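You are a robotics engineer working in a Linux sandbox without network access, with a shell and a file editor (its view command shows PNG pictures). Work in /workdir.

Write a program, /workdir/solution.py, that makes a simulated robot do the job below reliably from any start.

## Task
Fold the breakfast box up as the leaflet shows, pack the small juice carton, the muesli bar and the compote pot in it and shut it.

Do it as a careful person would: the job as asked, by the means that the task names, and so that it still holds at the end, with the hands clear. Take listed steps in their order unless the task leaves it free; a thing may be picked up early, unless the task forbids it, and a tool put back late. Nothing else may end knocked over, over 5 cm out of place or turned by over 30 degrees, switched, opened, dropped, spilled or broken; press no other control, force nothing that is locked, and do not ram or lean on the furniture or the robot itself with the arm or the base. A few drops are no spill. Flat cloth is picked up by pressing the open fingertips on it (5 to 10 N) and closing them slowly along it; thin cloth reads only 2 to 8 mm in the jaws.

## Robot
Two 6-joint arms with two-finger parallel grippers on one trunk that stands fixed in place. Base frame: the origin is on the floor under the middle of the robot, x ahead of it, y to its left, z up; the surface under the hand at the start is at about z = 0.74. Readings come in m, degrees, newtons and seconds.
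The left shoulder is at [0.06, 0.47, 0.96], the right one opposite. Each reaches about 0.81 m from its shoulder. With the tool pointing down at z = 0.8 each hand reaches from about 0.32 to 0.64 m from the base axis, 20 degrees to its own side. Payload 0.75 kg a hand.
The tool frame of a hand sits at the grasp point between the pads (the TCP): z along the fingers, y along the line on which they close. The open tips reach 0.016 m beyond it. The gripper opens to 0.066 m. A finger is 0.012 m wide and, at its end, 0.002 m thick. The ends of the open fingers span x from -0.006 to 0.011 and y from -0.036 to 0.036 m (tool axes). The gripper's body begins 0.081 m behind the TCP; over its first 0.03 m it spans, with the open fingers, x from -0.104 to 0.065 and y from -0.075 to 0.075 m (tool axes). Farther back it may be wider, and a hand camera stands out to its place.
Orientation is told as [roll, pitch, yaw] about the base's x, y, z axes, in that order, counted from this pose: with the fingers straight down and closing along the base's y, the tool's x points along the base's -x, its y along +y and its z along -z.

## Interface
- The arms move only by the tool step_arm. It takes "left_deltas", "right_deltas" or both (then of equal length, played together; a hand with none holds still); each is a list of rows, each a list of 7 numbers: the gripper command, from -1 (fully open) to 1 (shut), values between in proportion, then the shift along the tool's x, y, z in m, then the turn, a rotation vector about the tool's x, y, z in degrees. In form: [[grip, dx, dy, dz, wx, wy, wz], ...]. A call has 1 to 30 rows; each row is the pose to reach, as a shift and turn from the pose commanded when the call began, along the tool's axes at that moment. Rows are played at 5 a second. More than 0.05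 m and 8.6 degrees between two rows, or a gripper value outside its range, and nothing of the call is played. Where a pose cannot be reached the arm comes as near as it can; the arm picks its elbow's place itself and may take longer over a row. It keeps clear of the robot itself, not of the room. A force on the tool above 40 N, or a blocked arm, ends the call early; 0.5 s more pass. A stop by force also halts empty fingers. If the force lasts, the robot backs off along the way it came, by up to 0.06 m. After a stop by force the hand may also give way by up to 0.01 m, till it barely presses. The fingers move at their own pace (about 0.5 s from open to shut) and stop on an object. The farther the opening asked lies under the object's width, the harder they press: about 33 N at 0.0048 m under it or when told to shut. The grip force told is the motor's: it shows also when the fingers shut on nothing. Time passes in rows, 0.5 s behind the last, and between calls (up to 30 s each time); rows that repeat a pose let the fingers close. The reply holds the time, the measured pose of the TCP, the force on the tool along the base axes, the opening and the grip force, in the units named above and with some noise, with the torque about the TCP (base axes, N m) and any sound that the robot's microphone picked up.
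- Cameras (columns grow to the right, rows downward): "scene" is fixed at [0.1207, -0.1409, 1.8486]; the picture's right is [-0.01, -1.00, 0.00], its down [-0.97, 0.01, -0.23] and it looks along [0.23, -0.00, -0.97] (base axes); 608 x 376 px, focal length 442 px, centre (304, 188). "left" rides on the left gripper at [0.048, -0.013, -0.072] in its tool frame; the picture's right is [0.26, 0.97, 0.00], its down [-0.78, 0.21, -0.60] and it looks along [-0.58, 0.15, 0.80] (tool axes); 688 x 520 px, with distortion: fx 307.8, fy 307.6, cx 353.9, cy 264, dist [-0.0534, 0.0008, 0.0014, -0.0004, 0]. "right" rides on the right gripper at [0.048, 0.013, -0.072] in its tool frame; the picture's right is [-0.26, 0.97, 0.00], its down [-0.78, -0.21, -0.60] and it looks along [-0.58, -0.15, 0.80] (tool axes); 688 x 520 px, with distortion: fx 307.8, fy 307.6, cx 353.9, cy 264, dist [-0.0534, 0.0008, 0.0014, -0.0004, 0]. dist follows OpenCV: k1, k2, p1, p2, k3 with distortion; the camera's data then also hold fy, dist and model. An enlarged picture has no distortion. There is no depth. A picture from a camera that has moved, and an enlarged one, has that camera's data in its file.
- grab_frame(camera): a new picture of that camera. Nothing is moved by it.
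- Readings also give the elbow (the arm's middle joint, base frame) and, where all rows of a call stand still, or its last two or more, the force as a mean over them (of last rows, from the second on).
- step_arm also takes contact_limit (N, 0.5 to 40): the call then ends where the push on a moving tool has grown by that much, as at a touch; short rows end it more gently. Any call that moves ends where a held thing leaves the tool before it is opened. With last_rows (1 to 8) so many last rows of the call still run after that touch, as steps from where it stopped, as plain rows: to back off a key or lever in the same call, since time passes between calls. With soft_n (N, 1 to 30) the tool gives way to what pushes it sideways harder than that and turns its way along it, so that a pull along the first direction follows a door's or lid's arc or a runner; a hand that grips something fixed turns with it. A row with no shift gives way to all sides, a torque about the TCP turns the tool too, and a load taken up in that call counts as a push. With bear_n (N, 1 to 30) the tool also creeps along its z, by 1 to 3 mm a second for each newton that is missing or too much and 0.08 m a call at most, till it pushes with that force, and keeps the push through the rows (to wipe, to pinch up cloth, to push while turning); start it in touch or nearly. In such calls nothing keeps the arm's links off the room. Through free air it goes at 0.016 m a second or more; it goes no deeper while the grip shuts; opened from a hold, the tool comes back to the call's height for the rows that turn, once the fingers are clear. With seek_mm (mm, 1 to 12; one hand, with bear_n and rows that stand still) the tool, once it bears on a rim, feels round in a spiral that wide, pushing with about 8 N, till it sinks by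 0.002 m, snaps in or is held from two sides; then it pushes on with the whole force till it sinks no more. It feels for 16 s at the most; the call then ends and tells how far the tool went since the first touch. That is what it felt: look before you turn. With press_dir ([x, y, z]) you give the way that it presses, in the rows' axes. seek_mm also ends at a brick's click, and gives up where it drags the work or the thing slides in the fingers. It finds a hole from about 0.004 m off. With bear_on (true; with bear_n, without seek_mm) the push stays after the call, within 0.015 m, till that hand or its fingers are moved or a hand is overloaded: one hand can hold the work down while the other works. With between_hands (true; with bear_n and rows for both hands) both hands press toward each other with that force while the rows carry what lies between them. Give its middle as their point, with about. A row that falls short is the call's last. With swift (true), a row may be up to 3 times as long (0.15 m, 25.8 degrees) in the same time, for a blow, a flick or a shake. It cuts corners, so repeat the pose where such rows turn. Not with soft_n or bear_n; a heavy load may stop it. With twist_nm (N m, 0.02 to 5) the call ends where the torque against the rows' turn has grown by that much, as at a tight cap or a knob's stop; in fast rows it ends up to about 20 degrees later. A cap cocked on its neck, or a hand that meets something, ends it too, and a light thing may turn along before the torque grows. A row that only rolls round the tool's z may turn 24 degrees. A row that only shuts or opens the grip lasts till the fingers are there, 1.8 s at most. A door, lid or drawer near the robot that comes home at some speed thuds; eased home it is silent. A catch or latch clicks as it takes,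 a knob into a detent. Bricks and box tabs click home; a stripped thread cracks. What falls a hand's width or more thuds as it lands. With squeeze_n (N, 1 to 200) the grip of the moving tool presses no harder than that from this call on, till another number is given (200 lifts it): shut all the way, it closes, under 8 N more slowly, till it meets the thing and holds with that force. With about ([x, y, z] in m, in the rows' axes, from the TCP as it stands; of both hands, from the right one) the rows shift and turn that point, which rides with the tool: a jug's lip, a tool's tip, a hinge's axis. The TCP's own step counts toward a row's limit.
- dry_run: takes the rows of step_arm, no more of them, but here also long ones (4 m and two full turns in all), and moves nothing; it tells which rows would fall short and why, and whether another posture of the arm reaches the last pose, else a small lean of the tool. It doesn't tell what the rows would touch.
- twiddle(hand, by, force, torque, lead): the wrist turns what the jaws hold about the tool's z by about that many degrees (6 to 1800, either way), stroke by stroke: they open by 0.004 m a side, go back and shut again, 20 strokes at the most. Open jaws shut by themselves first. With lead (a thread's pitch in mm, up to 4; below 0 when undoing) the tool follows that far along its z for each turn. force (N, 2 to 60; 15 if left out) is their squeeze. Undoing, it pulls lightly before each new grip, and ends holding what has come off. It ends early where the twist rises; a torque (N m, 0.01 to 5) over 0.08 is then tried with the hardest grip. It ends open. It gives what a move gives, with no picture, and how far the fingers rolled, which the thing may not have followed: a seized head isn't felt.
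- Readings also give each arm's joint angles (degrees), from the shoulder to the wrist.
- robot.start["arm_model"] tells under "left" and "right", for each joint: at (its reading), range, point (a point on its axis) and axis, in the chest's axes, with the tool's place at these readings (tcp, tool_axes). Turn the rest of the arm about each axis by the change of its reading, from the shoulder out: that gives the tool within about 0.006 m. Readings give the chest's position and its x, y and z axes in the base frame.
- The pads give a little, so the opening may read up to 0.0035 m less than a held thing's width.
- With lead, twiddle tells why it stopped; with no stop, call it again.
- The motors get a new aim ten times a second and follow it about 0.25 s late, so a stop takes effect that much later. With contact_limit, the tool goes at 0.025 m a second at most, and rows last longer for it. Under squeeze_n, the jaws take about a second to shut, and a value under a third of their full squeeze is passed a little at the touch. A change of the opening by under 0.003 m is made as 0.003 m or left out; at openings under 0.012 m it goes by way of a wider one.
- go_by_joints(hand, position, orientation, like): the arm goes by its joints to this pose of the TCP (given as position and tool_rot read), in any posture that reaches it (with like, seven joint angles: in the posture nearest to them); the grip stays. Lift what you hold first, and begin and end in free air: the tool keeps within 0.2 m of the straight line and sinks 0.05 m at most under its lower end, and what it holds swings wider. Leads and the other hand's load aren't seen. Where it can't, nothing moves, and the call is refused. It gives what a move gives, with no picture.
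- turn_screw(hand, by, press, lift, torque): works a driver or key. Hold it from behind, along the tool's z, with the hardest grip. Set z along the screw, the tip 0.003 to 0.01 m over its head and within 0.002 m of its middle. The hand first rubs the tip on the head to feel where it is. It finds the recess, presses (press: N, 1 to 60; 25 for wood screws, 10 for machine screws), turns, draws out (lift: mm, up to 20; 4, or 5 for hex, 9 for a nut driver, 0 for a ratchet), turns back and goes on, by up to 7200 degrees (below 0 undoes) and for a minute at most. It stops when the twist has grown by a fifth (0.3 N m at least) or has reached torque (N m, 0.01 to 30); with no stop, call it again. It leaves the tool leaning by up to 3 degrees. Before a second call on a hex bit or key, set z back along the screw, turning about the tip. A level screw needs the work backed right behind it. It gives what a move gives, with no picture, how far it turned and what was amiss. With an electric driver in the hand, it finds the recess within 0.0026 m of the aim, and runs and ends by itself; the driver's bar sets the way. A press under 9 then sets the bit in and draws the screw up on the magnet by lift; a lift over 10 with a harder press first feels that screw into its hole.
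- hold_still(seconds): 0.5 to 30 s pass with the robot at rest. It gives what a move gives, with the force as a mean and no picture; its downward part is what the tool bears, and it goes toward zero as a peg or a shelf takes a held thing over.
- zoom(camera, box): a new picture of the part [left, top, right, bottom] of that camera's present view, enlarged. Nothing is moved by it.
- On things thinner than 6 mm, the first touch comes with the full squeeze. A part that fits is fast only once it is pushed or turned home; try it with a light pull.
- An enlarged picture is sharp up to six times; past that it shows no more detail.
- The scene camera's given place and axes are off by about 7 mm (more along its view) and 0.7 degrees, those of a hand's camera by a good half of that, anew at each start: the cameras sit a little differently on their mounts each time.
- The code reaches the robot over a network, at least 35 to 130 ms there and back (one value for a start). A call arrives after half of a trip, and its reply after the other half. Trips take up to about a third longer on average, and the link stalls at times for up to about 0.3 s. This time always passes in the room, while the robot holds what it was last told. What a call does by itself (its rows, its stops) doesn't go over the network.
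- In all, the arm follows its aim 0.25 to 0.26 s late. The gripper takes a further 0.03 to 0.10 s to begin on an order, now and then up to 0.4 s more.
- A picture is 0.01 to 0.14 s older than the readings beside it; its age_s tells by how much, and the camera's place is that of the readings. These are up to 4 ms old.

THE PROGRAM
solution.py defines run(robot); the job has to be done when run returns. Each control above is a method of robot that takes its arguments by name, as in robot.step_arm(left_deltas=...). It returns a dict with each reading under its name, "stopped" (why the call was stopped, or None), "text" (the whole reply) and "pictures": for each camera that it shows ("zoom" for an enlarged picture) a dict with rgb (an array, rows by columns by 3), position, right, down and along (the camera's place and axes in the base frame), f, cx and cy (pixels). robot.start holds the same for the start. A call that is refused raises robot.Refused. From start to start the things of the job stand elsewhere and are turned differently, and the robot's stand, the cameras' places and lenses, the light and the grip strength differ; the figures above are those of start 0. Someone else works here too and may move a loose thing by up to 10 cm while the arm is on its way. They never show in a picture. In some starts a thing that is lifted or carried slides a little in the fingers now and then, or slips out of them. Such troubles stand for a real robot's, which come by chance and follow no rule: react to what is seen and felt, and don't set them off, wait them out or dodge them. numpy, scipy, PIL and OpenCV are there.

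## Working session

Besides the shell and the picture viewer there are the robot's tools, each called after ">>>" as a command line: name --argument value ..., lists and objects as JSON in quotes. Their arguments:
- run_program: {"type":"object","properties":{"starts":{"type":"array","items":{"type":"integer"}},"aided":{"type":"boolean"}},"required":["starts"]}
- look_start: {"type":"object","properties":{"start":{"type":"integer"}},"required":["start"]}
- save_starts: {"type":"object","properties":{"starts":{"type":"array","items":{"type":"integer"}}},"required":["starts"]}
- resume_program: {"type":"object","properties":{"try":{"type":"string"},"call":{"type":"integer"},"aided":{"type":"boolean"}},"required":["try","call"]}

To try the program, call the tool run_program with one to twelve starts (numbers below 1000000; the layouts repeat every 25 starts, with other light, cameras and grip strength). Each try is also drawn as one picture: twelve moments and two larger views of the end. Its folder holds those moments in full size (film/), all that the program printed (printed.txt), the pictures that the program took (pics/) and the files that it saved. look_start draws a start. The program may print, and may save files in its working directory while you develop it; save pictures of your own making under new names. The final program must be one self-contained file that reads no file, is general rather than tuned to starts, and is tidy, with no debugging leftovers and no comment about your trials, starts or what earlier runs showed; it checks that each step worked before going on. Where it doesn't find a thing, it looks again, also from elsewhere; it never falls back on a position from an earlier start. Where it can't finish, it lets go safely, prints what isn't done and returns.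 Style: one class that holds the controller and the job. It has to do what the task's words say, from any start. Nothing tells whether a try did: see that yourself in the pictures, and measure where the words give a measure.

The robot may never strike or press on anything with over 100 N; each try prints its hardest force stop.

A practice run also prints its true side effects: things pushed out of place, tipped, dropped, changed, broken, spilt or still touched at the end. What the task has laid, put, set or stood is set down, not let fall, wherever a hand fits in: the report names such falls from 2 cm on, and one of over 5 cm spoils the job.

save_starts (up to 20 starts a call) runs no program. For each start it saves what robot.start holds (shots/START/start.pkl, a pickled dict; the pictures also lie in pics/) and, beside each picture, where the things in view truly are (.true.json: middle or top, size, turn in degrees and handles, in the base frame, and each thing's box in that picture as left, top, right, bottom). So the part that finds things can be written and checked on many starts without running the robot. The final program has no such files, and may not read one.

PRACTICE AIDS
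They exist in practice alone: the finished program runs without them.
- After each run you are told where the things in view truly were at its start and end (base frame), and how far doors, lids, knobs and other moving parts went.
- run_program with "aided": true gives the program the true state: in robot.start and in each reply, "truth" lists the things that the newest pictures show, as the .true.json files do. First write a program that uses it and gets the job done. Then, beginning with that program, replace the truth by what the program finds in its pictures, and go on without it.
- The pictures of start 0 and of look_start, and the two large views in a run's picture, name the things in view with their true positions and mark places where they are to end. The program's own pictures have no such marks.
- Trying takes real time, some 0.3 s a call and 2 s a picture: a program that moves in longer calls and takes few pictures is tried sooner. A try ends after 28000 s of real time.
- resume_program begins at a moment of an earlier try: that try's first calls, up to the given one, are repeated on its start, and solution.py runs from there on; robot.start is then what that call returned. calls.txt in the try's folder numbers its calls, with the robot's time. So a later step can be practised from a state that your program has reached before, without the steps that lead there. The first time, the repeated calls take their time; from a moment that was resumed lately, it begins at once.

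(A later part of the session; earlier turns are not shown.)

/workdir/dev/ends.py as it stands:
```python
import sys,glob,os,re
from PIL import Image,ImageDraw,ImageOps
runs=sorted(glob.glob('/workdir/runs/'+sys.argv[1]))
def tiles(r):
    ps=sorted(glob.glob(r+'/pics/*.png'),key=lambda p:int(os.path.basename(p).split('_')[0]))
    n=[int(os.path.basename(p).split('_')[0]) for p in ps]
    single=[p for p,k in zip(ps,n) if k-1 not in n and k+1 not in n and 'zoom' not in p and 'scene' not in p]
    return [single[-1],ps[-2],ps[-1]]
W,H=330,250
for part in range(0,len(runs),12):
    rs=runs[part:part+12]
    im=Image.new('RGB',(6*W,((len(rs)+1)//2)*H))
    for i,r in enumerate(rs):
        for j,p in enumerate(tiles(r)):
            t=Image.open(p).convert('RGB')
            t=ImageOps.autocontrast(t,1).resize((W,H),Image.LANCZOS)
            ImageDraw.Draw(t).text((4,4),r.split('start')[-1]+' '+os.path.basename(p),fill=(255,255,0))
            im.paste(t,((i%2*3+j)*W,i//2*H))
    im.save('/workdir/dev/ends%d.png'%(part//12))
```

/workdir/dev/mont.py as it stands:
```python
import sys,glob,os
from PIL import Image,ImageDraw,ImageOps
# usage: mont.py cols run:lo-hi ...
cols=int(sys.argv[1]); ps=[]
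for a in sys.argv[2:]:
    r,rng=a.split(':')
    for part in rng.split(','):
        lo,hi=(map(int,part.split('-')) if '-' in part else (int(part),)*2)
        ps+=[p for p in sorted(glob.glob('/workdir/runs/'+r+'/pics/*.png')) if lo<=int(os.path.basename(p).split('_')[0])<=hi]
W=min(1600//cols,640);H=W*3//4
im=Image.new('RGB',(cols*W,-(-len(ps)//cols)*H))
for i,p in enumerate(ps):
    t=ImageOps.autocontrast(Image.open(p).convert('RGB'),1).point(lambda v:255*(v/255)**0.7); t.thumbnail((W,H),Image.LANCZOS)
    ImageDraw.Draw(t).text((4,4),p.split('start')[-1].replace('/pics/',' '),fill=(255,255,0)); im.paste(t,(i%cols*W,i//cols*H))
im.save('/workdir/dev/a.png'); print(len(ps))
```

>>> run_program --starts '[515,540,541,542,543,544,545,546,547,548,549]'

```text
start 515: the program ran to its end; ended at 909 s after 560 calls; force stops 0; side effects: none; picture: runs/097_start515/film.png
truly, at the start (base frame, m): breakfast box middle [0.339, -0.068, 0.741], turned -60.0 degrees; small juice carton middle [0.495, -0.282, 0.758], turned 179.0 degrees; breakfast box inside top [0.342, -0.066, 0.742], turned -60.0 degrees; muesli bar middle [0.54, 0.161, 0.751], turned 47.0 degrees; compote pot middle [0.528, -0.396, 0.757], turned -110.0 degrees; breakfast box right inner wall middle [0.437, -0.239, 0.741], turned to -0.0 degrees (shut 90.0, open 0.0); breakfast box right wall top middle [0.422, -0.212, 0.741], turned to -0.0 degrees (shut 90.0, open 0.0); breakfast box right front ear middle [0.329, -0.223, 0.741], turned to -0.0 degrees (shut 90.0, open 0.0); breakfast box right outer wall middle [0.406, -0.185, 0.741], turned to -0.0 degrees (shut 90.0, open 0.0); breakfast box left outer wall middle [0.271, 0.049, 0.741], turned to 0.0 degrees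 (shut 90.0, open 0.0); breakfast box left wall top middle [0.255, 0.076, 0.741], turned to -0.0 degrees (shut 90.0, open 0.0); breakfast box left inner wall middle [0.24, 0.102, 0.741], turned to -0.0 degrees (shut 90.0, open 0.0); breakfast box left back ear middle [0.348, 0.087, 0.741], turned to 0.0 degrees (shut 90.0, open 0.0); breakfast box left front ear middle [0.2, 0.001, 0.741], turned to 0.0 degrees (shut 90.0, open 0.0); breakfast box right back ear middle [0.478, -0.137, 0.741], turned to -0.0 degrees (shut 90.0, open 0.0); breakfast box back wall middle [0.415, -0.024, 0.741], turned to -0.0 degrees (shut 90.0, open 0.0)
truly, at the end (base frame, m): breakfast box right wall top middle [0.35, -0.118, 0.799], turned to 95.4 degrees (shut 90.0, open 0.0); breakfast box right outer wall middle [0.35, -0.12, 0.77], turned to 89.6 degrees (shut 90.0, open 0.0); breakfast box right inner wall middle [0.35, -0.115, 0.77], turned to 84.2 degrees (shut 90.0, open 0.0); breakfast box left wall top middle [0.351, 0.089, 0.799], turned to 87.7 degrees (shut 90.0, open 0.0); breakfast box left outer wall middle [0.351, 0.092, 0.77], turned to 89.6 degrees (shut 90.0, open 0.0)
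truly, parts that move: breakfast box right inner wall turns from 90 (shut) to 0 (open) degrees: -0 at the start, -0 to 102.6 on the way, 84.2 at the end; breakfast box right wall top turns from 90 (shut) to 0 (open) degrees: -0 at the start, -0 to 102.4 on the way, 95.4 at the end; breakfast box right front ear turns from 90 (shut) to 0 (open) degrees: -0 at the start, -31.6 to 163.4 on the way, 89.5 at the end; breakfast box right outer wall turns from 90 (shut) to 0 (open) degrees: -0 at the start, -0 to 90.6 on the way, 89.6 at the end; breakfast box left outer wall turns from 90 (shut) to 0 (open) degrees: 0 at the start, 0 to 90.8 on the way, 89.6 at the end; breakfast box left wall top turns from 90 (shut) to 0 (open) degrees: -0 at the start, -0 to 103 on the way, 87.7 at the end; breakfast box left inner wall turns from 90 (shut) to 0 (open) degrees: -0 at the start, -0 to 106.6 on the way, 92 at the end; breakfast box left back ear turns from 90 (shut) to 0 (open) degrees: 0 at the start, -17.4 to 161.6 on the way, 89.5 at the end
The box is folded, packed and shut.

start 540: the program ran to its end; ended at 921 s after 558 calls; force stops 0; side effects: none; picture: runs/097_start540/film.png
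truly, at the start (base frame, m): breakfast box middle [0.339, -0.068, 0.741], turned -60.0 degrees; small juice carton middle [0.495, -0.282, 0.758], turned 179.0 degrees; breakfast box inside top [0.342, -0.066, 0.742], turned -60.0 degrees; muesli bar middle [0.54, 0.161, 0.751], turned 47.0 degrees; compote pot middle [0.528, -0.396, 0.757], turned -110.0 degrees; breakfast box left back ear middle [0.348, 0.087, 0.741], turned to 0.0 degrees (shut 90.0, open 0.0); breakfast box right inner wall middle [0.437, -0.239, 0.741], turned to -0.0 degrees (shut 90.0, open 0.0); breakfast box left outer wall middle [0.271, 0.049, 0.741], turned to 0.0 degrees (shut 90.0, open 0.0); breakfast box right wall top middle [0.422, -0.212, 0.741], turned to -0.0 degrees (shut 90.0, open 0.0); breakfast box left wall top middle [0.255, 0.076, 0.741], turned to -0.0 degrees (shut 90.0, open 0.0); breakfast box back wall middle [0.415, -0.024, 0.741], turned to -0.0 degrees (shut 90.0, open 0.0); breakfast box right outer wall middle [0.406, -0.185, 0.741], turned to -0.0 degrees (shut 90.0, open 0.0); breakfast box left lid wing middle [0.431, 0.123, 0.741], turned to 0.0 degrees (shut 90.0, open 0.0); breakfast box left inner wall middle [0.24, 0.102, 0.741], turned to -0.0 degrees (shut 90.0, open 0.0); breakfast box right front ear middle [0.329, -0.223, 0.741], turned to -0.0 degrees (shut 90.0, open 0.0); breakfast box lid middle [0.489, 0.019, 0.741], turned to -0.0 degrees (shut 90.0, open 0.0)
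truly, at the end (base frame, m): breakfast box right wall top middle [0.359, -0.117, 0.799], turned to 89.2 degrees (shut 90.0, open 0.0); breakfast box right outer wall middle [0.359, -0.119, 0.77], turned to 89.5 degrees (shut 90.0, open 0.0); breakfast box right inner wall middle [0.359, -0.114, 0.77], turned to 90.3 degrees (shut 90.0, open 0.0); breakfast box right lid wing middle [0.358, -0.111, 0.775], turned to 89.2 degrees (shut 90.0, open 0.0); breakfast box left wall top middle [0.356, 0.091, 0.799], turned to 87.8 degrees (shut 90.0, open 0.0); breakfast box left outer wall middle [0.356, 0.093, 0.77], turned to 89.6 degrees (shut 90.0, open 0.0)
truly, parts that move: breakfast box left back ear turns from 90 (shut) to 0 (open) degrees: 0 at the start, -19 to 160.3 on the way, 89.5 at the end; breakfast box right inner wall turns from 90 (shut) to 0 (open) degrees: -0 at the start, -0 to 103 on the way, 90.3 at the end; breakfast box left outer wall turns from 90 (shut) to 0 (open) degrees: 0 at the start, 0 to 91 on the way, 89.6 at the end; breakfast box right wall top turns from 90 (shut) to 0 (open) degrees: -0 at the start, -0 to 103.3 on the way, 89.2 at the end; breakfast box left wall top turns from 90 (shut) to 0 (open) degrees: -0 at the start, -0 to 101.6 on the way, 87.8 at the end; breakfast box back wall turns from 90 (shut) to 0 (open) degrees: -0 at the start, -0 to 148.9 on the way, 91.1 at the end; breakfast box right outer wall turns from 90 (shut) to 0 (open) degrees: -0 at the start, -0 to 90.5 on the way, 89.5 at the end; breakfast box left lid wing turns from 90 (shut) to 0 (open) degrees: 0 at the start, 0 to 172 on the way, 92.9 at the end
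The box is folded, packed and shut.

start 541: the program ran to its end; ended at 887 s after 544 calls; force stops 0; side effects: none; picture: runs/097_start541/film.png
truly, at the start (base frame, m): breakfast box middle [0.296, -0.071, 0.741], turned -130.0 degrees; small juice carton middle [0.354, -0.313, 0.758], turned 31.0 degrees; breakfast box inside top [0.299, -0.074, 0.742], turned -130.0 degrees; muesli bar middle [0.561, 0.36, 0.749], turned 50.0 degrees; compote pot middle [0.479, -0.376, 0.757], turned -147.0 degrees; breakfast box right lid wing middle [0.354, -0.276, 0.741], turned to -0.0 degrees (shut 90.0, open 0.0); breakfast box tuck flap middle [0.493, -0.237, 0.741], turned to 0.0 degrees (shut 90.0, open 0.0); breakfast box lid middle [0.429, -0.183, 0.741], turned to -0.0 degrees (shut 90.0, open 0.0); breakfast box left front ear middle [0.313, 0.083, 0.741], turned to -0.0 degrees (shut 90.0, open 0.0); breakfast box right back ear middle [0.278, -0.226, 0.741], turned to 0.0 degrees (shut 90.0, open 0.0); breakfast box front wall middle [0.229, -0.015, 0.741], turned to 0.0 degrees (shut 90.0, open 0.0); breakfast box left outer wall middle [0.382, 0.032, 0.741], turned to -0.0 degrees (shut 90.0, open 0.0); breakfast box left wall top middle [0.402, 0.056, 0.741], turned to -0.0 degrees (shut 90.0, open 0.0); breakfast box back wall middle [0.363, -0.128, 0.741], turned to 0.0 degrees (shut 90.0, open 0.0); breakfast box left inner wall middle [0.422, 0.08, 0.741], turned to -0.0 degrees (shut 90.0, open 0.0); breakfast box left lid wing middle [0.507, -0.093, 0.741], turned to 0.0 degrees (shut 90.0, open 0.0)
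truly, at the end (base frame, m): breakfast box right wall top middle [0.341, -0.12, 0.799], turned to 92.7 degrees (shut 90.0, open 0.0); breakfast box right outer wall middle [0.341, -0.123, 0.77], turned to 89.6 degrees (shut 90.0, open 0.0); breakfast box right inner wall middle [0.341, -0.118, 0.77], turned to 87.6 degrees (shut 90.0, open 0.0); breakfast box left wall top middle [0.344, 0.087, 0.799], turned to 88.4 degrees (shut 90.0, open 0.0); breakfast box left outer wall middle [0.344, 0.089, 0.77], turned to 89.6 degrees (shut 90.0, open 0.0)
truly, parts that move: breakfast box right lid wing turns from 90 (shut) to 0 (open) degrees: -0 at the start, -0.1 to 172 on the way, 91.9 at the end; breakfast box tuck flap turns from 90 (shut) to 0 (open) degrees: 0 at the start, 0 to 131.4 on the way, 88.6 at the end; breakfast box lid turns from 90 (shut) to 0 (open) degrees: -0 at the start, -64.1 to 91.1 on the way, 91 at the end; breakfast box left front ear turns from 90 (shut) to 0 (open) degrees: -0 at the start, -18.8 to 163.4 on the way, 89.5 at the end; breakfast box right back ear turns from 90 (shut) to 0 (open) degrees: 0 at the start, -29.8 to 164.3 on the way, 89.5 at the end; breakfast box front wall turns from 90 (shut) to 0 (open) degrees: 0 at the start, 0 to 149.7 on the way, 89.3 at the end; breakfast box left outer wall turns from 90 (shut) to 0 (open) degrees: -0 at the start, -0 to 90.9 on the way, 89.6 at the end; breakfast box left wall top turns from 90 (shut) to 0 (open) degrees: -0 at the start, -0 to 103.4 on the way, 88.4 at the end
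The box is folded, packed and shut.

start 542: the program ran to its end; ended at 938 s after 581 calls; force stops 0; side effects: none; picture: runs/097_start542/film.png
truly, at the start (base frame, m): breakfast box middle [0.397, -0.203, 0.741], turned -127.0 degrees; small juice carton middle [0.364, -0.395, 0.758], turned 166.0 degrees; breakfast box inside top [0.4, -0.206, 0.742], turned -127.0 degrees; muesli bar middle [0.434, 0.274, 0.749], turned -38.0 degrees; compote pot middle [0.698, -0.245, 0.757], turned -100.0 degrees; breakfast box left front ear middle [0.407, -0.049, 0.741], turned to -0.0 degrees (shut 90.0, open 0.0); breakfast box front wall middle [0.327, -0.15, 0.741], turned to -0.0 degrees (shut 90.0, open 0.0); breakfast box left outer wall middle [0.479, -0.096, 0.741], turned to -0.0 degrees (shut 90.0, open 0.0); breakfast box left wall top middle [0.498, -0.072, 0.741], turned to -0.0 degrees (shut 90.0, open 0.0); breakfast box left inner wall middle [0.517, -0.047, 0.741], turned to -0.0 degrees (shut 90.0, open 0.0); breakfast box right outer wall middle [0.314, -0.311, 0.741], turned to -0.0 degrees (shut 90.0, open 0.0); breakfast box right back ear middle [0.386, -0.358, 0.741], turned to -0.0 degrees (shut 90.0, open 0.0); breakfast box right wall top middle [0.295, -0.335, 0.741], turned to 0.0 degrees (shut 90.0, open 0.0); breakfast box right inner wall middle [0.277, -0.36, 0.741], turned to 0.0 degrees (shut 90.0, open 0.0); breakfast box right front ear middle [0.25, -0.254, 0.741], turned to -0.0 degrees (shut 90.0, open 0.0); breakfast box back wall middle [0.466, -0.257, 0.741], turned to -0.0 degrees (shut 90.0, open 0.0)
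truly, at the end (base frame, m): breakfast box right wall top middle [0.347, -0.121, 0.799], turned to 92.9 degrees (shut 90.0, open 0.0); breakfast box right outer wall middle [0.347, -0.123, 0.77], turned to 89.6 degrees (shut 90.0, open 0.0); breakfast box right inner wall middle [0.347, -0.118, 0.77], turned to 86.4 degrees (shut 90.0, open 0.0); breakfast box left wall top middle [0.346, 0.086, 0.799], turned to 88.0 degrees (shut 90.0, open 0.0); breakfast box left front ear middle [0.313, 0.086, 0.769], turned to 89.5 degrees (shut 90.0, open 0.0); breakfast box left outer wall middle [0.346, 0.089, 0.77], turned to 89.6 degrees (shut 90.0, open 0.0)
truly, parts that move: breakfast box left front ear turns from 90 (shut) to 0 (open) degrees: -0 at the start, -16.8 to 164.9 on the way, 89.5 at the end; breakfast box front wall turns from 90 (shut) to 0 (open) degrees: -0 at the start, -0 to 148.3 on the way, 89.2 at the end; breakfast box left outer wall turns from 90 (shut) to 0 (open) degrees: -0 at the start, -0 to 90.9 on the way, 89.6 at the end; breakfast box left wall top turns from 90 (shut) to 0 (open) degrees: -0 at the start, -0.1 to 102.4 on the way, 88 at the end; breakfast box left inner wall turns from 90 (shut) to 0 (open) degrees: -0 at the start, -0 to 106.6 on the way, 91.7 at the end; breakfast box right outer wall turns from 90 (shut) to 0 (open) degrees: -0 at the start, -0 to 90.4 on the way, 89.6 at the end; breakfast box right back ear turns from 90 (shut) to 0 (open) degrees: -0 at the start, -26.7 to 164.8 on the way, 89.5 at the end; breakfast box right wall top turns from 90 (shut) to 0 (open) degrees: 0 at the start, 0 to 102.6 on the way, 92.9 at the end
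The box is folded, packed and shut.

start 543: the program ran to its end; ended at 945 s after 596 calls; force stops 0; side effects: none; picture: runs/097_start543/film.png
truly, at the start (base frame, m): breakfast box middle [0.323, -0.047, 0.741], turned -84.0 degrees; small juice carton middle [0.453, -0.272, 0.756], turned -70.0 degrees; breakfast box inside top [0.327, -0.047, 0.742], turned -84.0 degrees; muesli bar middle [0.536, 0.3, 0.749], turned 127.0 degrees; compote pot middle [0.561, -0.174, 0.759], turned 177.0 degrees; breakfast box left wall top middle [0.305, 0.118, 0.741], turned to -0.0 degrees (shut 90.0, open 0.0); breakfast box left outer wall middle [0.308, 0.087, 0.741], turned to -0.0 degrees (shut 90.0, open 0.0); breakfast box left inner wall middle [0.301, 0.149, 0.741], turned to -0.0 degrees (shut 90.0, open 0.0); breakfast box left back ear middle [0.394, 0.09, 0.741], turned to -0.0 degrees (shut 90.0, open 0.0); breakfast box left front ear middle [0.223, 0.072, 0.741], turned to -0.0 degrees (shut 90.0, open 0.0); breakfast box left lid wing middle [0.485, 0.09, 0.741], turned to 0.0 degrees (shut 90.0, open 0.0); breakfast box back wall middle [0.41, -0.038, 0.741], turned to -0.0 degrees (shut 90.0, open 0.0); breakfast box front wall middle [0.236, -0.057, 0.741], turned to 0.0 degrees (shut 90.0, open 0.0); breakfast box right front ear middle [0.252, -0.185, 0.741], turned to -0.0 degrees (shut 90.0, open 0.0); breakfast box lid middle [0.496, -0.028, 0.741], turned to -0.0 degrees (shut 90.0, open 0.0); breakfast box right outer wall middle [0.338, -0.182, 0.741], turned to -0.0 degrees (shut 90.0, open 0.0)
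truly, at the end (base frame, m): breakfast box right wall top middle [0.35, -0.122, 0.799], turned to 92.3 degrees (shut 90.0, open 0.0); breakfast box right outer wall middle [0.35, -0.125, 0.77], turned to 89.6 degrees (shut 90.0, open 0.0); breakfast box right inner wall middle [0.35, -0.12, 0.77], turned to 88.0 degrees (shut 90.0, open 0.0); breakfast box right lid wing middle [0.349, -0.116, 0.775], turned to 90.9 degrees (shut 90.0, open 0.0); breakfast box left wall top middle [0.357, 0.085, 0.799], turned to 88.9 degrees (shut 90.0, open 0.0); breakfast box left outer wall middle [0.357, 0.087, 0.77], turned to 89.6 degrees (shut 90.0, open 0.0)
truly, parts that move: breakfast box left wall top turns from 90 (shut) to 0 (open) degrees: -0 at the start, -0 to 103.4 on the way, 88.9 at the end; breakfast box left outer wall turns from 90 (shut) to 0 (open) degrees: -0 at the start, -0 to 90.9 on the way, 89.6 at the end; breakfast box left inner wall turns from 90 (shut) to 0 (open) degrees: -0 at the start, -0 to 107.4 on the way, 90.9 at the end; breakfast box left back ear turns from 90 (shut) to 0 (open) degrees: -0 at the start, -18.3 to 162.7 on the way, 89.5 at the end; breakfast box left front ear turns from 90 (shut) to 0 (open) degrees: -0 at the start, -17.7 to 159.9 on the way, 89.5 at the end; breakfast box left lid wing turns from 90 (shut) to 0 (open) degrees: 0 at the start, 0 to 172 on the way, 91.3 at the end; breakfast box back wall turns from 90 (shut) to 0 (open) degrees: -0 at the start, -0 to 148.5 on the way, 91.1 at the end; breakfast box front wall turns from 90 (shut) to 0 (open) degrees: 0 at the start, 0 to 148.9 on the way, 89.3 at the end
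The box is folded, packed and shut.

start 544: the program ran to its end; ended at 1022 s after 612 calls; force stops 0; side effects: none; picture: runs/097_start544/film.png
truly, at the start (base frame, m): breakfast box middle [0.299, 0.045, 0.741], turned -53.0 degrees; small juice carton middle [0.403, -0.259, 0.756], turned 134.0 degrees; breakfast box inside top [0.302, 0.047, 0.742], turned -53.0 degrees; muesli bar middle [0.454, 0.517, 0.749], turned 108.0 degrees; compote pot middle [0.549, -0.133, 0.757], turned -51.0 degrees; breakfast box right front ear middle [0.309, -0.11, 0.741], turned to -0.0 degrees (shut 90.0, open 0.0); breakfast box right outer wall middle [0.381, -0.063, 0.741], turned to 0.0 degrees (shut 90.0, open 0.0); breakfast box right wall top middle [0.4, -0.087, 0.741], turned to 0.0 degrees (shut 90.0, open 0.0); breakfast box right inner wall middle [0.418, -0.112, 0.741], turned to 0.0 degrees (shut 90.0, open 0.0); breakfast box front wall middle [0.23, -0.008, 0.741], turned to 0.0 degrees (shut 90.0, open 0.0); breakfast box right back ear middle [0.446, -0.006, 0.741], turned to 0.0 degrees (shut 90.0, open 0.0); breakfast box left back ear middle [0.289, 0.2, 0.741], turned to 0.0 degrees (shut 90.0, open 0.0); breakfast box back wall middle [0.369, 0.098, 0.741], turned to -0.0 degrees (shut 90.0, open 0.0); breakfast box left lid wing middle [0.366, 0.246, 0.741], turned to 0.0 degrees (shut 90.0, open 0.0); breakfast box left outer wall middle [0.217, 0.152, 0.741], turned to 0.0 degrees (shut 90.0, open 0.0); breakfast box left wall top middle [0.198, 0.177, 0.741], turned to -0.0 degrees (shut 90.0, open 0.0)
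truly, at the end (base frame, m): breakfast box right wall top middle [0.365, -0.119, 0.799], turned to 90.4 degrees (shut 90.0, open 0.0); breakfast box right outer wall middle [0.365, -0.121, 0.77], turned to 89.6 degrees (shut 90.0, open 0.0); breakfast box right inner wall middle [0.365, -0.116, 0.77], turned to 89.8 degrees (shut 90.0, open 0.0); breakfast box left wall top middle [0.36, 0.089, 0.799], turned to 88.8 degrees (shut 90.0, open 0.0); breakfast box left outer wall middle [0.36, 0.091, 0.77], turned to 89.6 degrees (shut 90.0, open 0.0)
truly, parts that move: breakfast box right front ear turns from 90 (shut) to 0 (open) degrees: -0 at the start, -31.6 to 167.6 on the way, 89.5 at the end; breakfast box right outer wall turns from 90 (shut) to 0 (open) degrees: 0 at the start, 0 to 90.8 on the way, 89.6 at the end; breakfast box right wall top turns from 90 (shut) to 0 (open) degrees: 0 at the start, 0 to 103.1 on the way, 90.4 at the end; breakfast box right inner wall turns from 90 (shut) to 0 (open) degrees: 0 at the start, 0 to 106.4 on the way, 89.8 at the end; breakfast box front wall turns from 90 (shut) to 0 (open) degrees: 0 at the start, 0 to 149.4 on the way, 89.2 at the end; breakfast box right back ear turns from 90 (shut) to 0 (open) degrees: 0 at the start, -28.7 to 165.9 on the way, 89.5 at the end; breakfast box left back ear turns from 90 (shut) to 0 (open) degrees: 0 at the start, -17.8 to 162.6 on the way, 89.5 at the end; breakfast box back wall turns from 90 (shut) to 0 (open) degrees: -0 at the start, -0 to 148.4 on the way, 91.2 at the end
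Trouble: the box does not look as it should
The box is folded, packed and shut.

start 545: the program ran to its end; ended at 978 s after 605 calls; force stops 0; side effects: none; picture: runs/097_start545/film.png
truly, at the start (base frame, m): breakfast box middle [0.35, -0.121, 0.741], turned -57.0 degrees; small juice carton middle [0.498, -0.35, 0.758], turned 98.0 degrees; breakfast box inside top [0.353, -0.119, 0.742], turned -57.0 degrees; muesli bar middle [0.542, 0.347, 0.749], turned -70.0 degrees; compote pot middle [0.601, -0.342, 0.757], turned -93.0 degrees; breakfast box left back ear middle [0.35, 0.034, 0.741], turned to 0.0 degrees (shut 90.0, open 0.0); breakfast box left lid wing middle [0.431, 0.075, 0.741], turned to 0.0 degrees (shut 90.0, open 0.0); breakfast box left wall top middle [0.258, 0.017, 0.741], turned to 0.0 degrees (shut 90.0, open 0.0); breakfast box left outer wall middle [0.275, -0.009, 0.741], turned to -0.0 degrees (shut 90.0, open 0.0); breakfast box left inner wall middle [0.241, 0.043, 0.741], turned to 0.0 degrees (shut 90.0, open 0.0); breakfast box back wall middle [0.423, -0.073, 0.741], turned to -0.0 degrees (shut 90.0, open 0.0); breakfast box lid middle [0.495, -0.026, 0.741], turned to -0.0 degrees (shut 90.0, open 0.0); breakfast box right front ear middle [0.349, -0.277, 0.741], turned to -0.0 degrees (shut 90.0, open 0.0); breakfast box left front ear middle [0.207, -0.061, 0.741], turned to -0.0 degrees (shut 90.0, open 0.0); breakfast box right inner wall middle [0.458, -0.286, 0.741], turned to -0.0 degrees (shut 90.0, open 0.0); breakfast box right wall top middle [0.441, -0.26, 0.741], turned to -0.0 degrees (shut 90.0, open 0.0)
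truly, at the end (base frame, m): breakfast box right wall top middle [0.354, -0.124, 0.799], turned to 95.3 degrees (shut 90.0, open 0.0); breakfast box right inner wall middle [0.354, -0.121, 0.77], turned to 84.4 degrees (shut 90.0, open 0.0); breakfast box left wall top middle [0.359, 0.083, 0.799], turned to 87.6 degrees (shut 90.0, open 0.0); breakfast box left outer wall middle [0.359, 0.086, 0.77], turned to 89.5 degrees (shut 90.0, open 0.0)
truly, parts that move: breakfast box left back ear turns from 90 (shut) to 0 (open) degrees: 0 at the start, -17.7 to 161.3 on the way, 89.5 at the end; breakfast box left lid wing turns from 90 (shut) to 0 (open) degrees: 0 at the start, 0 to 172 on the way, 93 at the end; breakfast box left wall top turns from 90 (shut) to 0 (open) degrees: 0 at the start, -0.1 to 103.2 on the way, 87.6 at the end; breakfast box left outer wall turns from 90 (shut) to 0 (open) degrees: -0 at the start, -0 to 90.9 on the way, 89.5 at the end; breakfast box left inner wall turns from 90 (shut) to 0 (open) degrees: 0 at the start, -0.2 to 106.7 on the way, 92 at the end; breakfast box back wall turns from 90 (shut) to 0 (open) degrees: -0 at the start, -0 to 149.1 on the way, 90.6 at the end; breakfast box lid turns from 90 (shut) to 0 (open) degrees: -0 at the start, -64.7 to 91.5 on the way, 91.5 at the end; breakfast box right front ear turns from 90 (shut) to 0 (open) degrees: -0 at the start, -29.9 to 158.5 on the way, 89.5 at the end
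Trouble: the box does not look as it should
The box is folded, packed and shut.

start 546: the program ran to its end; ended at 980 s after 610 calls; force stops 0; side effects: none; picture: runs/097_start546/film.png
truly, at the start (base frame, m): breakfast box middle [0.32, -0.174, 0.741], turned -100.0 degrees; small juice carton middle [0.42, -0.413, 0.756], turned 152.0 degrees; breakfast box inside top [0.324, -0.175, 0.742], turned -100.0 degrees; muesli bar middle [0.582, 0.266, 0.749], turned 102.0 degrees; compote pot middle [0.477, -0.289, 0.759], turned 70.0 degrees; breakfast box left wall top middle [0.35, -0.011, 0.741], turned to -0.0 degrees (shut 90.0, open 0.0); breakfast box left outer wall middle [0.345, -0.041, 0.741], turned to -0.0 degrees (shut 90.0, open 0.0); breakfast box left inner wall middle [0.356, 0.02, 0.741], turned to -0.0 degrees (shut 90.0, open 0.0); breakfast box left back ear middle [0.428, -0.063, 0.741], turned to 0.0 degrees (shut 90.0, open 0.0); breakfast box left front ear middle [0.259, -0.032, 0.741], turned to -0.0 degrees (shut 90.0, open 0.0); breakfast box right wall top middle [0.29, -0.338, 0.741], turned to -0.0 degrees (shut 90.0, open 0.0); breakfast box right inner wall middle [0.285, -0.368, 0.741], turned to -0.0 degrees (shut 90.0, open 0.0); breakfast box right outer wall middle [0.296, -0.307, 0.741], turned to 0.0 degrees (shut 90.0, open 0.0); breakfast box left lid wing middle [0.515, -0.089, 0.741], turned to 0.0 degrees (shut 90.0, open 0.0); breakfast box back wall middle [0.406, -0.19, 0.741], turned to -0.0 degrees (shut 90.0, open 0.0); breakfast box front wall middle [0.234, -0.158, 0.741], turned to -0.0 degrees (shut 90.0, open 0.0)
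truly, at the end (base frame, m): breakfast box right wall top middle [0.352, -0.123, 0.799], turned to 95.2 degrees (shut 90.0, open 0.0); breakfast box right front ear middle [0.319, -0.124, 0.769], turned to 89.5 degrees (shut 90.0, open 0.0); breakfast box right outer wall middle [0.352, -0.125, 0.77], turned to 89.6 degrees (shut 90.0, open 0.0); breakfast box right inner wall middle [0.352, -0.12, 0.77], turned to 84.1 degrees (shut 90.0, open 0.0); breakfast box right lid wing middle [0.351, -0.116, 0.775], turned to 90.5 degrees (shut 90.0, open 0.0); breakfast box left wall top middle [0.346, 0.085, 0.799], turned to 88.0 degrees (shut 90.0, open 0.0); breakfast box left outer wall middle [0.346, 0.087, 0.77], turned to 89.6 degrees (shut 90.0, open 0.0)
truly, parts that move: breakfast box left wall top turns from 90 (shut) to 0 (open) degrees: -0 at the start, -0 to 102.8 on the way, 88 at the end; breakfast box left outer wall turns from 90 (shut) to 0 (open) degrees: -0 at the start, -0 to 90.9 on the way, 89.6 at the end; breakfast box left inner wall turns from 90 (shut) to 0 (open) degrees: -0 at the start, -0 to 105.9 on the way, 91.7 at the end; breakfast box left back ear turns from 90 (shut) to 0 (open) degrees: 0 at the start, -16.2 to 161.1 on the way, 89.5 at the end; breakfast box left front ear turns from 90 (shut) to 0 (open) degrees: -0 at the start, -18.3 to 159.4 on the way, 89.5 at the end; breakfast box right wall top turns from 90 (shut) to 0 (open) degrees: -0 at the start, -0 to 103.1 on the way, 95.2 at the end; breakfast box right inner wall turns from 90 (shut) to 0 (open) degrees: -0 at the start, -0 to 104.4 on the way, 84.1 at the end; breakfast box right outer wall turns from 90 (shut) to 0 (open) degrees: 0 at the start, 0 to 90.7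 on the way, 89.6 at the end
Trouble: stopped in row 3 (right hand): the held thing left the tool; the commanded pose is now the measured one
The box is folded, packed and shut.

start 547: the program ran to its end; ended at 997 s after 605 calls; force stops 0; side effects: none; picture: runs/097_start547/film.png
truly, at the start (base frame, m): breakfast box middle [0.32, 0.07, 0.741], turned -69.0 degrees; small juice carton middle [0.461, -0.308, 0.756], turned 28.0 degrees; breakfast box inside top [0.324, 0.072, 0.742], turned -69.0 degrees; muesli bar middle [0.457, 0.353, 0.749], turned -63.0 degrees; compote pot middle [0.523, -0.175, 0.757], turned 175.0 degrees; breakfast box right inner wall middle [0.39, -0.114, 0.741], turned to 0.0 degrees (shut 90.0, open 0.0); breakfast box right front ear middle [0.285, -0.081, 0.741], turned to -0.0 degrees (shut 90.0, open 0.0); breakfast box right wall top middle [0.379, -0.085, 0.741], turned to 0.0 degrees (shut 90.0, open 0.0); breakfast box right outer wall middle [0.368, -0.056, 0.741], turned to 0.0 degrees (shut 90.0, open 0.0); breakfast box left back ear middle [0.355, 0.222, 0.741], turned to 0.0 degrees (shut 90.0, open 0.0); breakfast box right back ear middle [0.446, -0.02, 0.741], turned to 0.0 degrees (shut 90.0, open 0.0); breakfast box left lid wing middle [0.442, 0.244, 0.741], turned to 0.0 degrees (shut 90.0, open 0.0); breakfast box left outer wall middle [0.272, 0.196, 0.741], turned to 0.0 degrees (shut 90.0, open 0.0); breakfast box left wall top middle [0.261, 0.226, 0.741], turned to 0.0 degrees (shut 90.0, open 0.0); breakfast box front wall middle [0.239, 0.039, 0.741], turned to 0.0 degrees (shut 90.0, open 0.0); breakfast box back wall middle [0.402, 0.101, 0.741], turned to -0.0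 degrees (shut 90.0, open 0.0)
truly, at the end (base frame, m): breakfast box right wall top middle [0.348, -0.114, 0.799], turned to 95.4 degrees (shut 90.0, open 0.0); breakfast box right outer wall middle [0.348, -0.116, 0.77], turned to 89.6 degrees (shut 90.0, open 0.0); breakfast box right inner wall middle [0.348, -0.111, 0.77], turned to 84.2 degrees (shut 90.0, open 0.0); breakfast box right lid wing middle [0.347, -0.107, 0.775], turned to 90.9 degrees (shut 90.0, open 0.0); breakfast box left wall top middle [0.359, 0.094, 0.799], turned to 89.7 degrees (shut 90.0, open 0.0); breakfast box left outer wall middle [0.359, 0.096, 0.77], turned to 89.6 degrees (shut 90.0, open 0.0); breakfast box left inner wall middle [0.359, 0.091, 0.77], turned to 90.0 degrees (shut 90.0, open 0.0); breakfast box left lid wing middle [0.357, 0.086, 0.775], turned to 92.9 degrees (shut 90.0, open 0.0)
truly, parts that move: breakfast box right inner wall turns from 90 (shut) to 0 (open) degrees: 0 at the start, 0 to 104.4 on the way, 84.2 at the end; breakfast box right front ear turns from 90 (shut) to 0 (open) degrees: -0 at the start, -29.1 to 167 on the way, 89.5 at the end; breakfast box right wall top turns from 90 (shut) to 0 (open) degrees: 0 at the start, 0 to 103.6 on the way, 95.4 at the end; breakfast box right outer wall turns from 90 (shut) to 0 (open) degrees: 0 at the start, 0 to 90.5 on the way, 89.6 at the end; breakfast box left back ear turns from 90 (shut) to 0 (open) degrees: 0 at the start, -16.3 to 163.2 on the way, 89.5 at the end; breakfast box right back ear turns from 90 (shut) to 0 (open) degrees: 0 at the start, -28.4 to 165.3 on the way, 89.5 at the end; breakfast box left lid wing turns from 90 (shut) to 0 (open) degrees: 0 at the start, 0 to 172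 on the way, 92.9 at the end; breakfast box left outer wall turns from 90 (shut) to 0 (open) degrees: 0 at the start, 0 to 90.9 on the way, 89.6 at the end
Trouble: stopped in row 11 (left hand): the held thing left the tool; the commanded pose is now the measured one
The box is folded, packed and shut.

start 548: the program ran to its end; ended at 896 s after 535 calls; force stops 0; side effects: none; picture: runs/097_start548/film.png
truly, at the start (base frame, m): breakfast box middle [0.289, -0.022, 0.741], turned -90.0 degrees; small juice carton middle [0.426, -0.409, 0.756], turned -33.0 degrees; breakfast box inside top [0.293, -0.022, 0.742], turned -90.0 degrees; muesli bar middle [0.42, 0.18, 0.749], turned 179.0 degrees; compote pot middle [0.422, -0.3, 0.757], turned 109.0 degrees; breakfast box back wall middle [0.376, -0.022, 0.741], turned to -0.0 degrees (shut 90.0, open 0.0); breakfast box left back ear middle [0.375, 0.107, 0.741], turned to 0.0 degrees (shut 90.0, open 0.0); breakfast box left outer wall middle [0.289, 0.113, 0.741], turned to 0.0 degrees (shut 90.0, open 0.0); breakfast box lid middle [0.462, -0.023, 0.741], turned to -0.0 degrees (shut 90.0, open 0.0); breakfast box left lid wing middle [0.465, 0.096, 0.741], turned to 0.0 degrees (shut 90.0, open 0.0); breakfast box left wall top middle [0.29, 0.145, 0.741], turned to 0.0 degrees (shut 90.0, open 0.0); breakfast box front wall middle [0.201, -0.021, 0.741], turned to 0.0 degrees (shut 90.0, open 0.0); breakfast box left inner wall middle [0.29, 0.175, 0.741], turned to 0.0 degrees (shut 90.0, open 0.0); breakfast box left front ear middle [0.203, 0.108, 0.741], turned to -0.0 degrees (shut 90.0, open 0.0); breakfast box right back ear middle [0.374, -0.151, 0.741], turned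 to 0.0 degrees (shut 90.0, open 0.0); breakfast box right outer wall middle [0.288, -0.157, 0.741], turned to 0.0 degrees (shut 90.0, open 0.0)
truly, at the end (base frame, m): breakfast box right wall top middle [0.347, -0.117, 0.799], turned to 95.4 degrees (shut 90.0, open 0.0); breakfast box right outer wall middle [0.347, -0.119, 0.77], turned to 89.6 degrees (shut 90.0, open 0.0); breakfast box right inner wall middle [0.347, -0.114, 0.77], turned to 84.3 degrees (shut 90.0, open 0.0); breakfast box left wall top middle [0.348, 0.091, 0.799], turned to 90.1 degrees (shut 90.0, open 0.0); breakfast box left outer wall middle [0.348, 0.093, 0.77], turned to 89.6 degrees (shut 90.0, open 0.0)
truly, parts that move: breakfast box back wall turns from 90 (shut) to 0 (open) degrees: -0 at the start, -0 to 149.2 on the way, 91.3 at the end; breakfast box left back ear turns from 90 (shut) to 0 (open) degrees: 0 at the start, -18 to 164.3 on the way, 89.5 at the end; breakfast box left outer wall turns from 90 (shut) to 0 (open) degrees: 0 at the start, 0 to 90.8 on the way, 89.6 at the end; breakfast box lid turns from 90 (shut) to 0 (open) degrees: -0 at the start, -63.8 to 90.8 on the way, 90.8 at the end; breakfast box left lid wing turns from 90 (shut) to 0 (open) degrees: 0 at the start, 0 to 172 on the way, 93.7 at the end; breakfast box left wall top turns from 90 (shut) to 0 (open) degrees: 0 at the start, 0 to 103.2 on the way, 90.1 at the end; breakfast box front wall turns from 90 (shut) to 0 (open) degrees: 0 at the start, 0 to 149.8 on the way, 89.1 at the end; breakfast box left inner wall turns from 90 (shut) to 0 (open) degrees: 0 at the start, 0 to 104.3 on the way, 89.7 at the end
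The box is folded, packed and shut.

start 549: the program ran to its end; ended at 1019 s after 652 calls; force stops 0; side effects: none; picture: runs/097_start549/film.png
truly, at the start (base frame, m): breakfast box middle [0.285, 0.024, 0.741], turned -125.0 degrees; small juice carton middle [0.486, -0.401, 0.756], turned 34.0 degrees; breakfast box inside top [0.289, 0.022, 0.742], turned -125.0 degrees; muesli bar middle [0.385, 0.25, 0.75], turned -44.0 degrees; compote pot middle [0.589, -0.289, 0.757], turned 12.0 degrees; breakfast box left outer wall middle [0.363, 0.135, 0.741], turned to -0.0 degrees (shut 90.0, open 0.0); breakfast box left back ear middle [0.43, 0.081, 0.741], turned to 0.0 degrees (shut 90.0, open 0.0); breakfast box left wall top middle [0.381, 0.16, 0.741], turned to -0.0 degrees (shut 90.0, open 0.0); breakfast box back wall middle [0.357, -0.026, 0.741], turned to -0.0 degrees (shut 90.0, open 0.0); breakfast box left front ear middle [0.289, 0.179, 0.741], turned to -0.0 degrees (shut 90.0, open 0.0); breakfast box left inner wall middle [0.399, 0.185, 0.741], turned to -0.0 degrees (shut 90.0, open 0.0); breakfast box front wall middle [0.214, 0.074, 0.741], turned to 0.0 degrees (shut 90.0, open 0.0); breakfast box left lid wing middle [0.498, 0.021, 0.741], turned to 0.0 degrees (shut 90.0, open 0.0); breakfast box lid middle [0.428, -0.076, 0.741], turned to -0.0 degrees (shut 90.0, open 0.0); breakfast box right back ear middle [0.282, -0.131, 0.741], turned to 0.0 degrees (shut 90.0, open 0.0); breakfast box right lid wing middle [0.361, -0.175, 0.741], turned to 0.0 degrees (shut 90.0, open 0.0)
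truly, at the end (base frame, m): breakfast box right wall top middle [0.358, -0.125, 0.799], turned to 89.6 degrees (shut 90.0, open 0.0); breakfast box right outer wall middle [0.358, -0.128, 0.77], turned to 89.6 degrees (shut 90.0, open 0.0); breakfast box right inner wall middle [0.358, -0.123, 0.77], turned to 90.5 degrees (shut 90.0, open 0.0); breakfast box right lid wing middle [0.357, -0.12, 0.775], turned to 88.2 degrees (shut 90.0, open 0.0); breakfast box left wall top middle [0.361, 0.082, 0.799], turned to 88.6 degrees (shut 90.0, open 0.0)
truly, parts that move: breakfast box left outer wall turns from 90 (shut) to 0 (open) degrees: -0 at the start, -0 to 90.8 on the way, 89.6 at the end; breakfast box left back ear turns from 90 (shut) to 0 (open) degrees: 0 at the start, -19.2 to 160.3 on the way, 89.5 at the end; breakfast box left wall top turns from 90 (shut) to 0 (open) degrees: -0 at the start, -0 to 103.2 on the way, 88.6 at the end; breakfast box back wall turns from 90 (shut) to 0 (open) degrees: -0 at the start, -0 to 149 on the way, 91.3 at the end; breakfast box left front ear turns from 90 (shut) to 0 (open) degrees: -0 at the start, -18.2 to 157 on the way, 89.5 at the end; breakfast box left inner wall turns from 90 (shut) to 0 (open) degrees: -0 at the start, -0 to 106.1 on the way, 91.1 at the end; breakfast box front wall turns from 90 (shut) to 0 (open) degrees: 0 at the start, 0 to 148 on the way, 89.1 at the end; breakfast box left lid wing turns from 90 (shut) to 0 (open) degrees: 0 at the start, 0 to 172 on the way, 93.7 at the end
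Trouble: the juice is not where it was seen
The box is folded, packed and shut.
```

```bash
cd /workdir; python dev/ends.py '097*'; cmp solution.py dev/final_095.py && echo same
```

```text
same
```

View /workdir/dev/ends0.png

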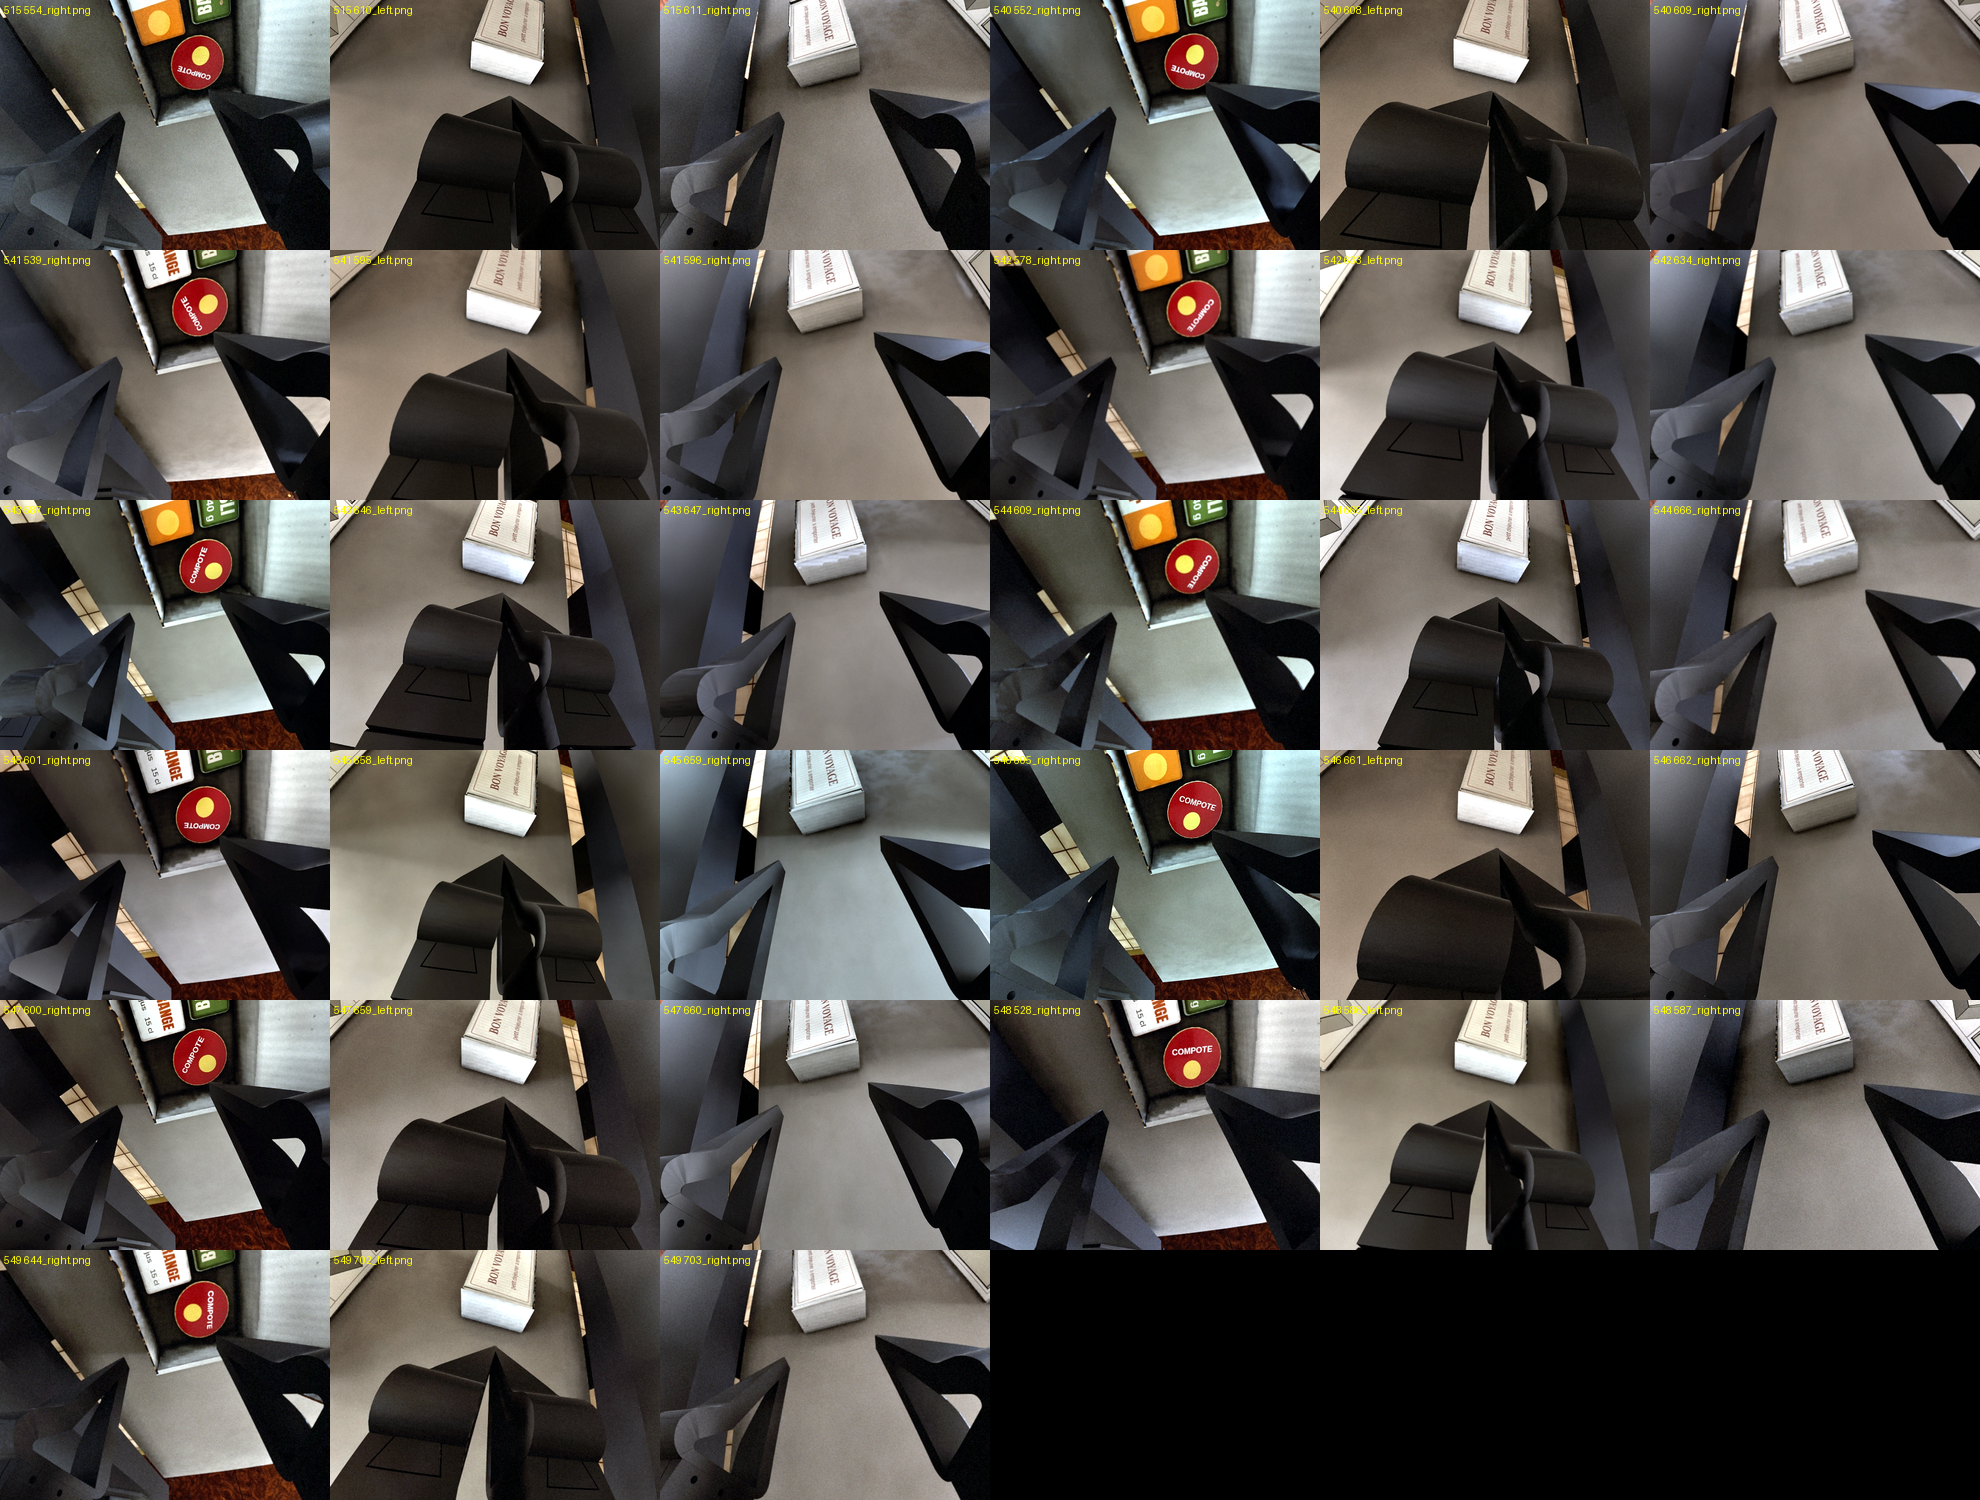

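```bash
cd /workdir; python dev/mont.py 5 097_start548:475-545
```

```text
15
```

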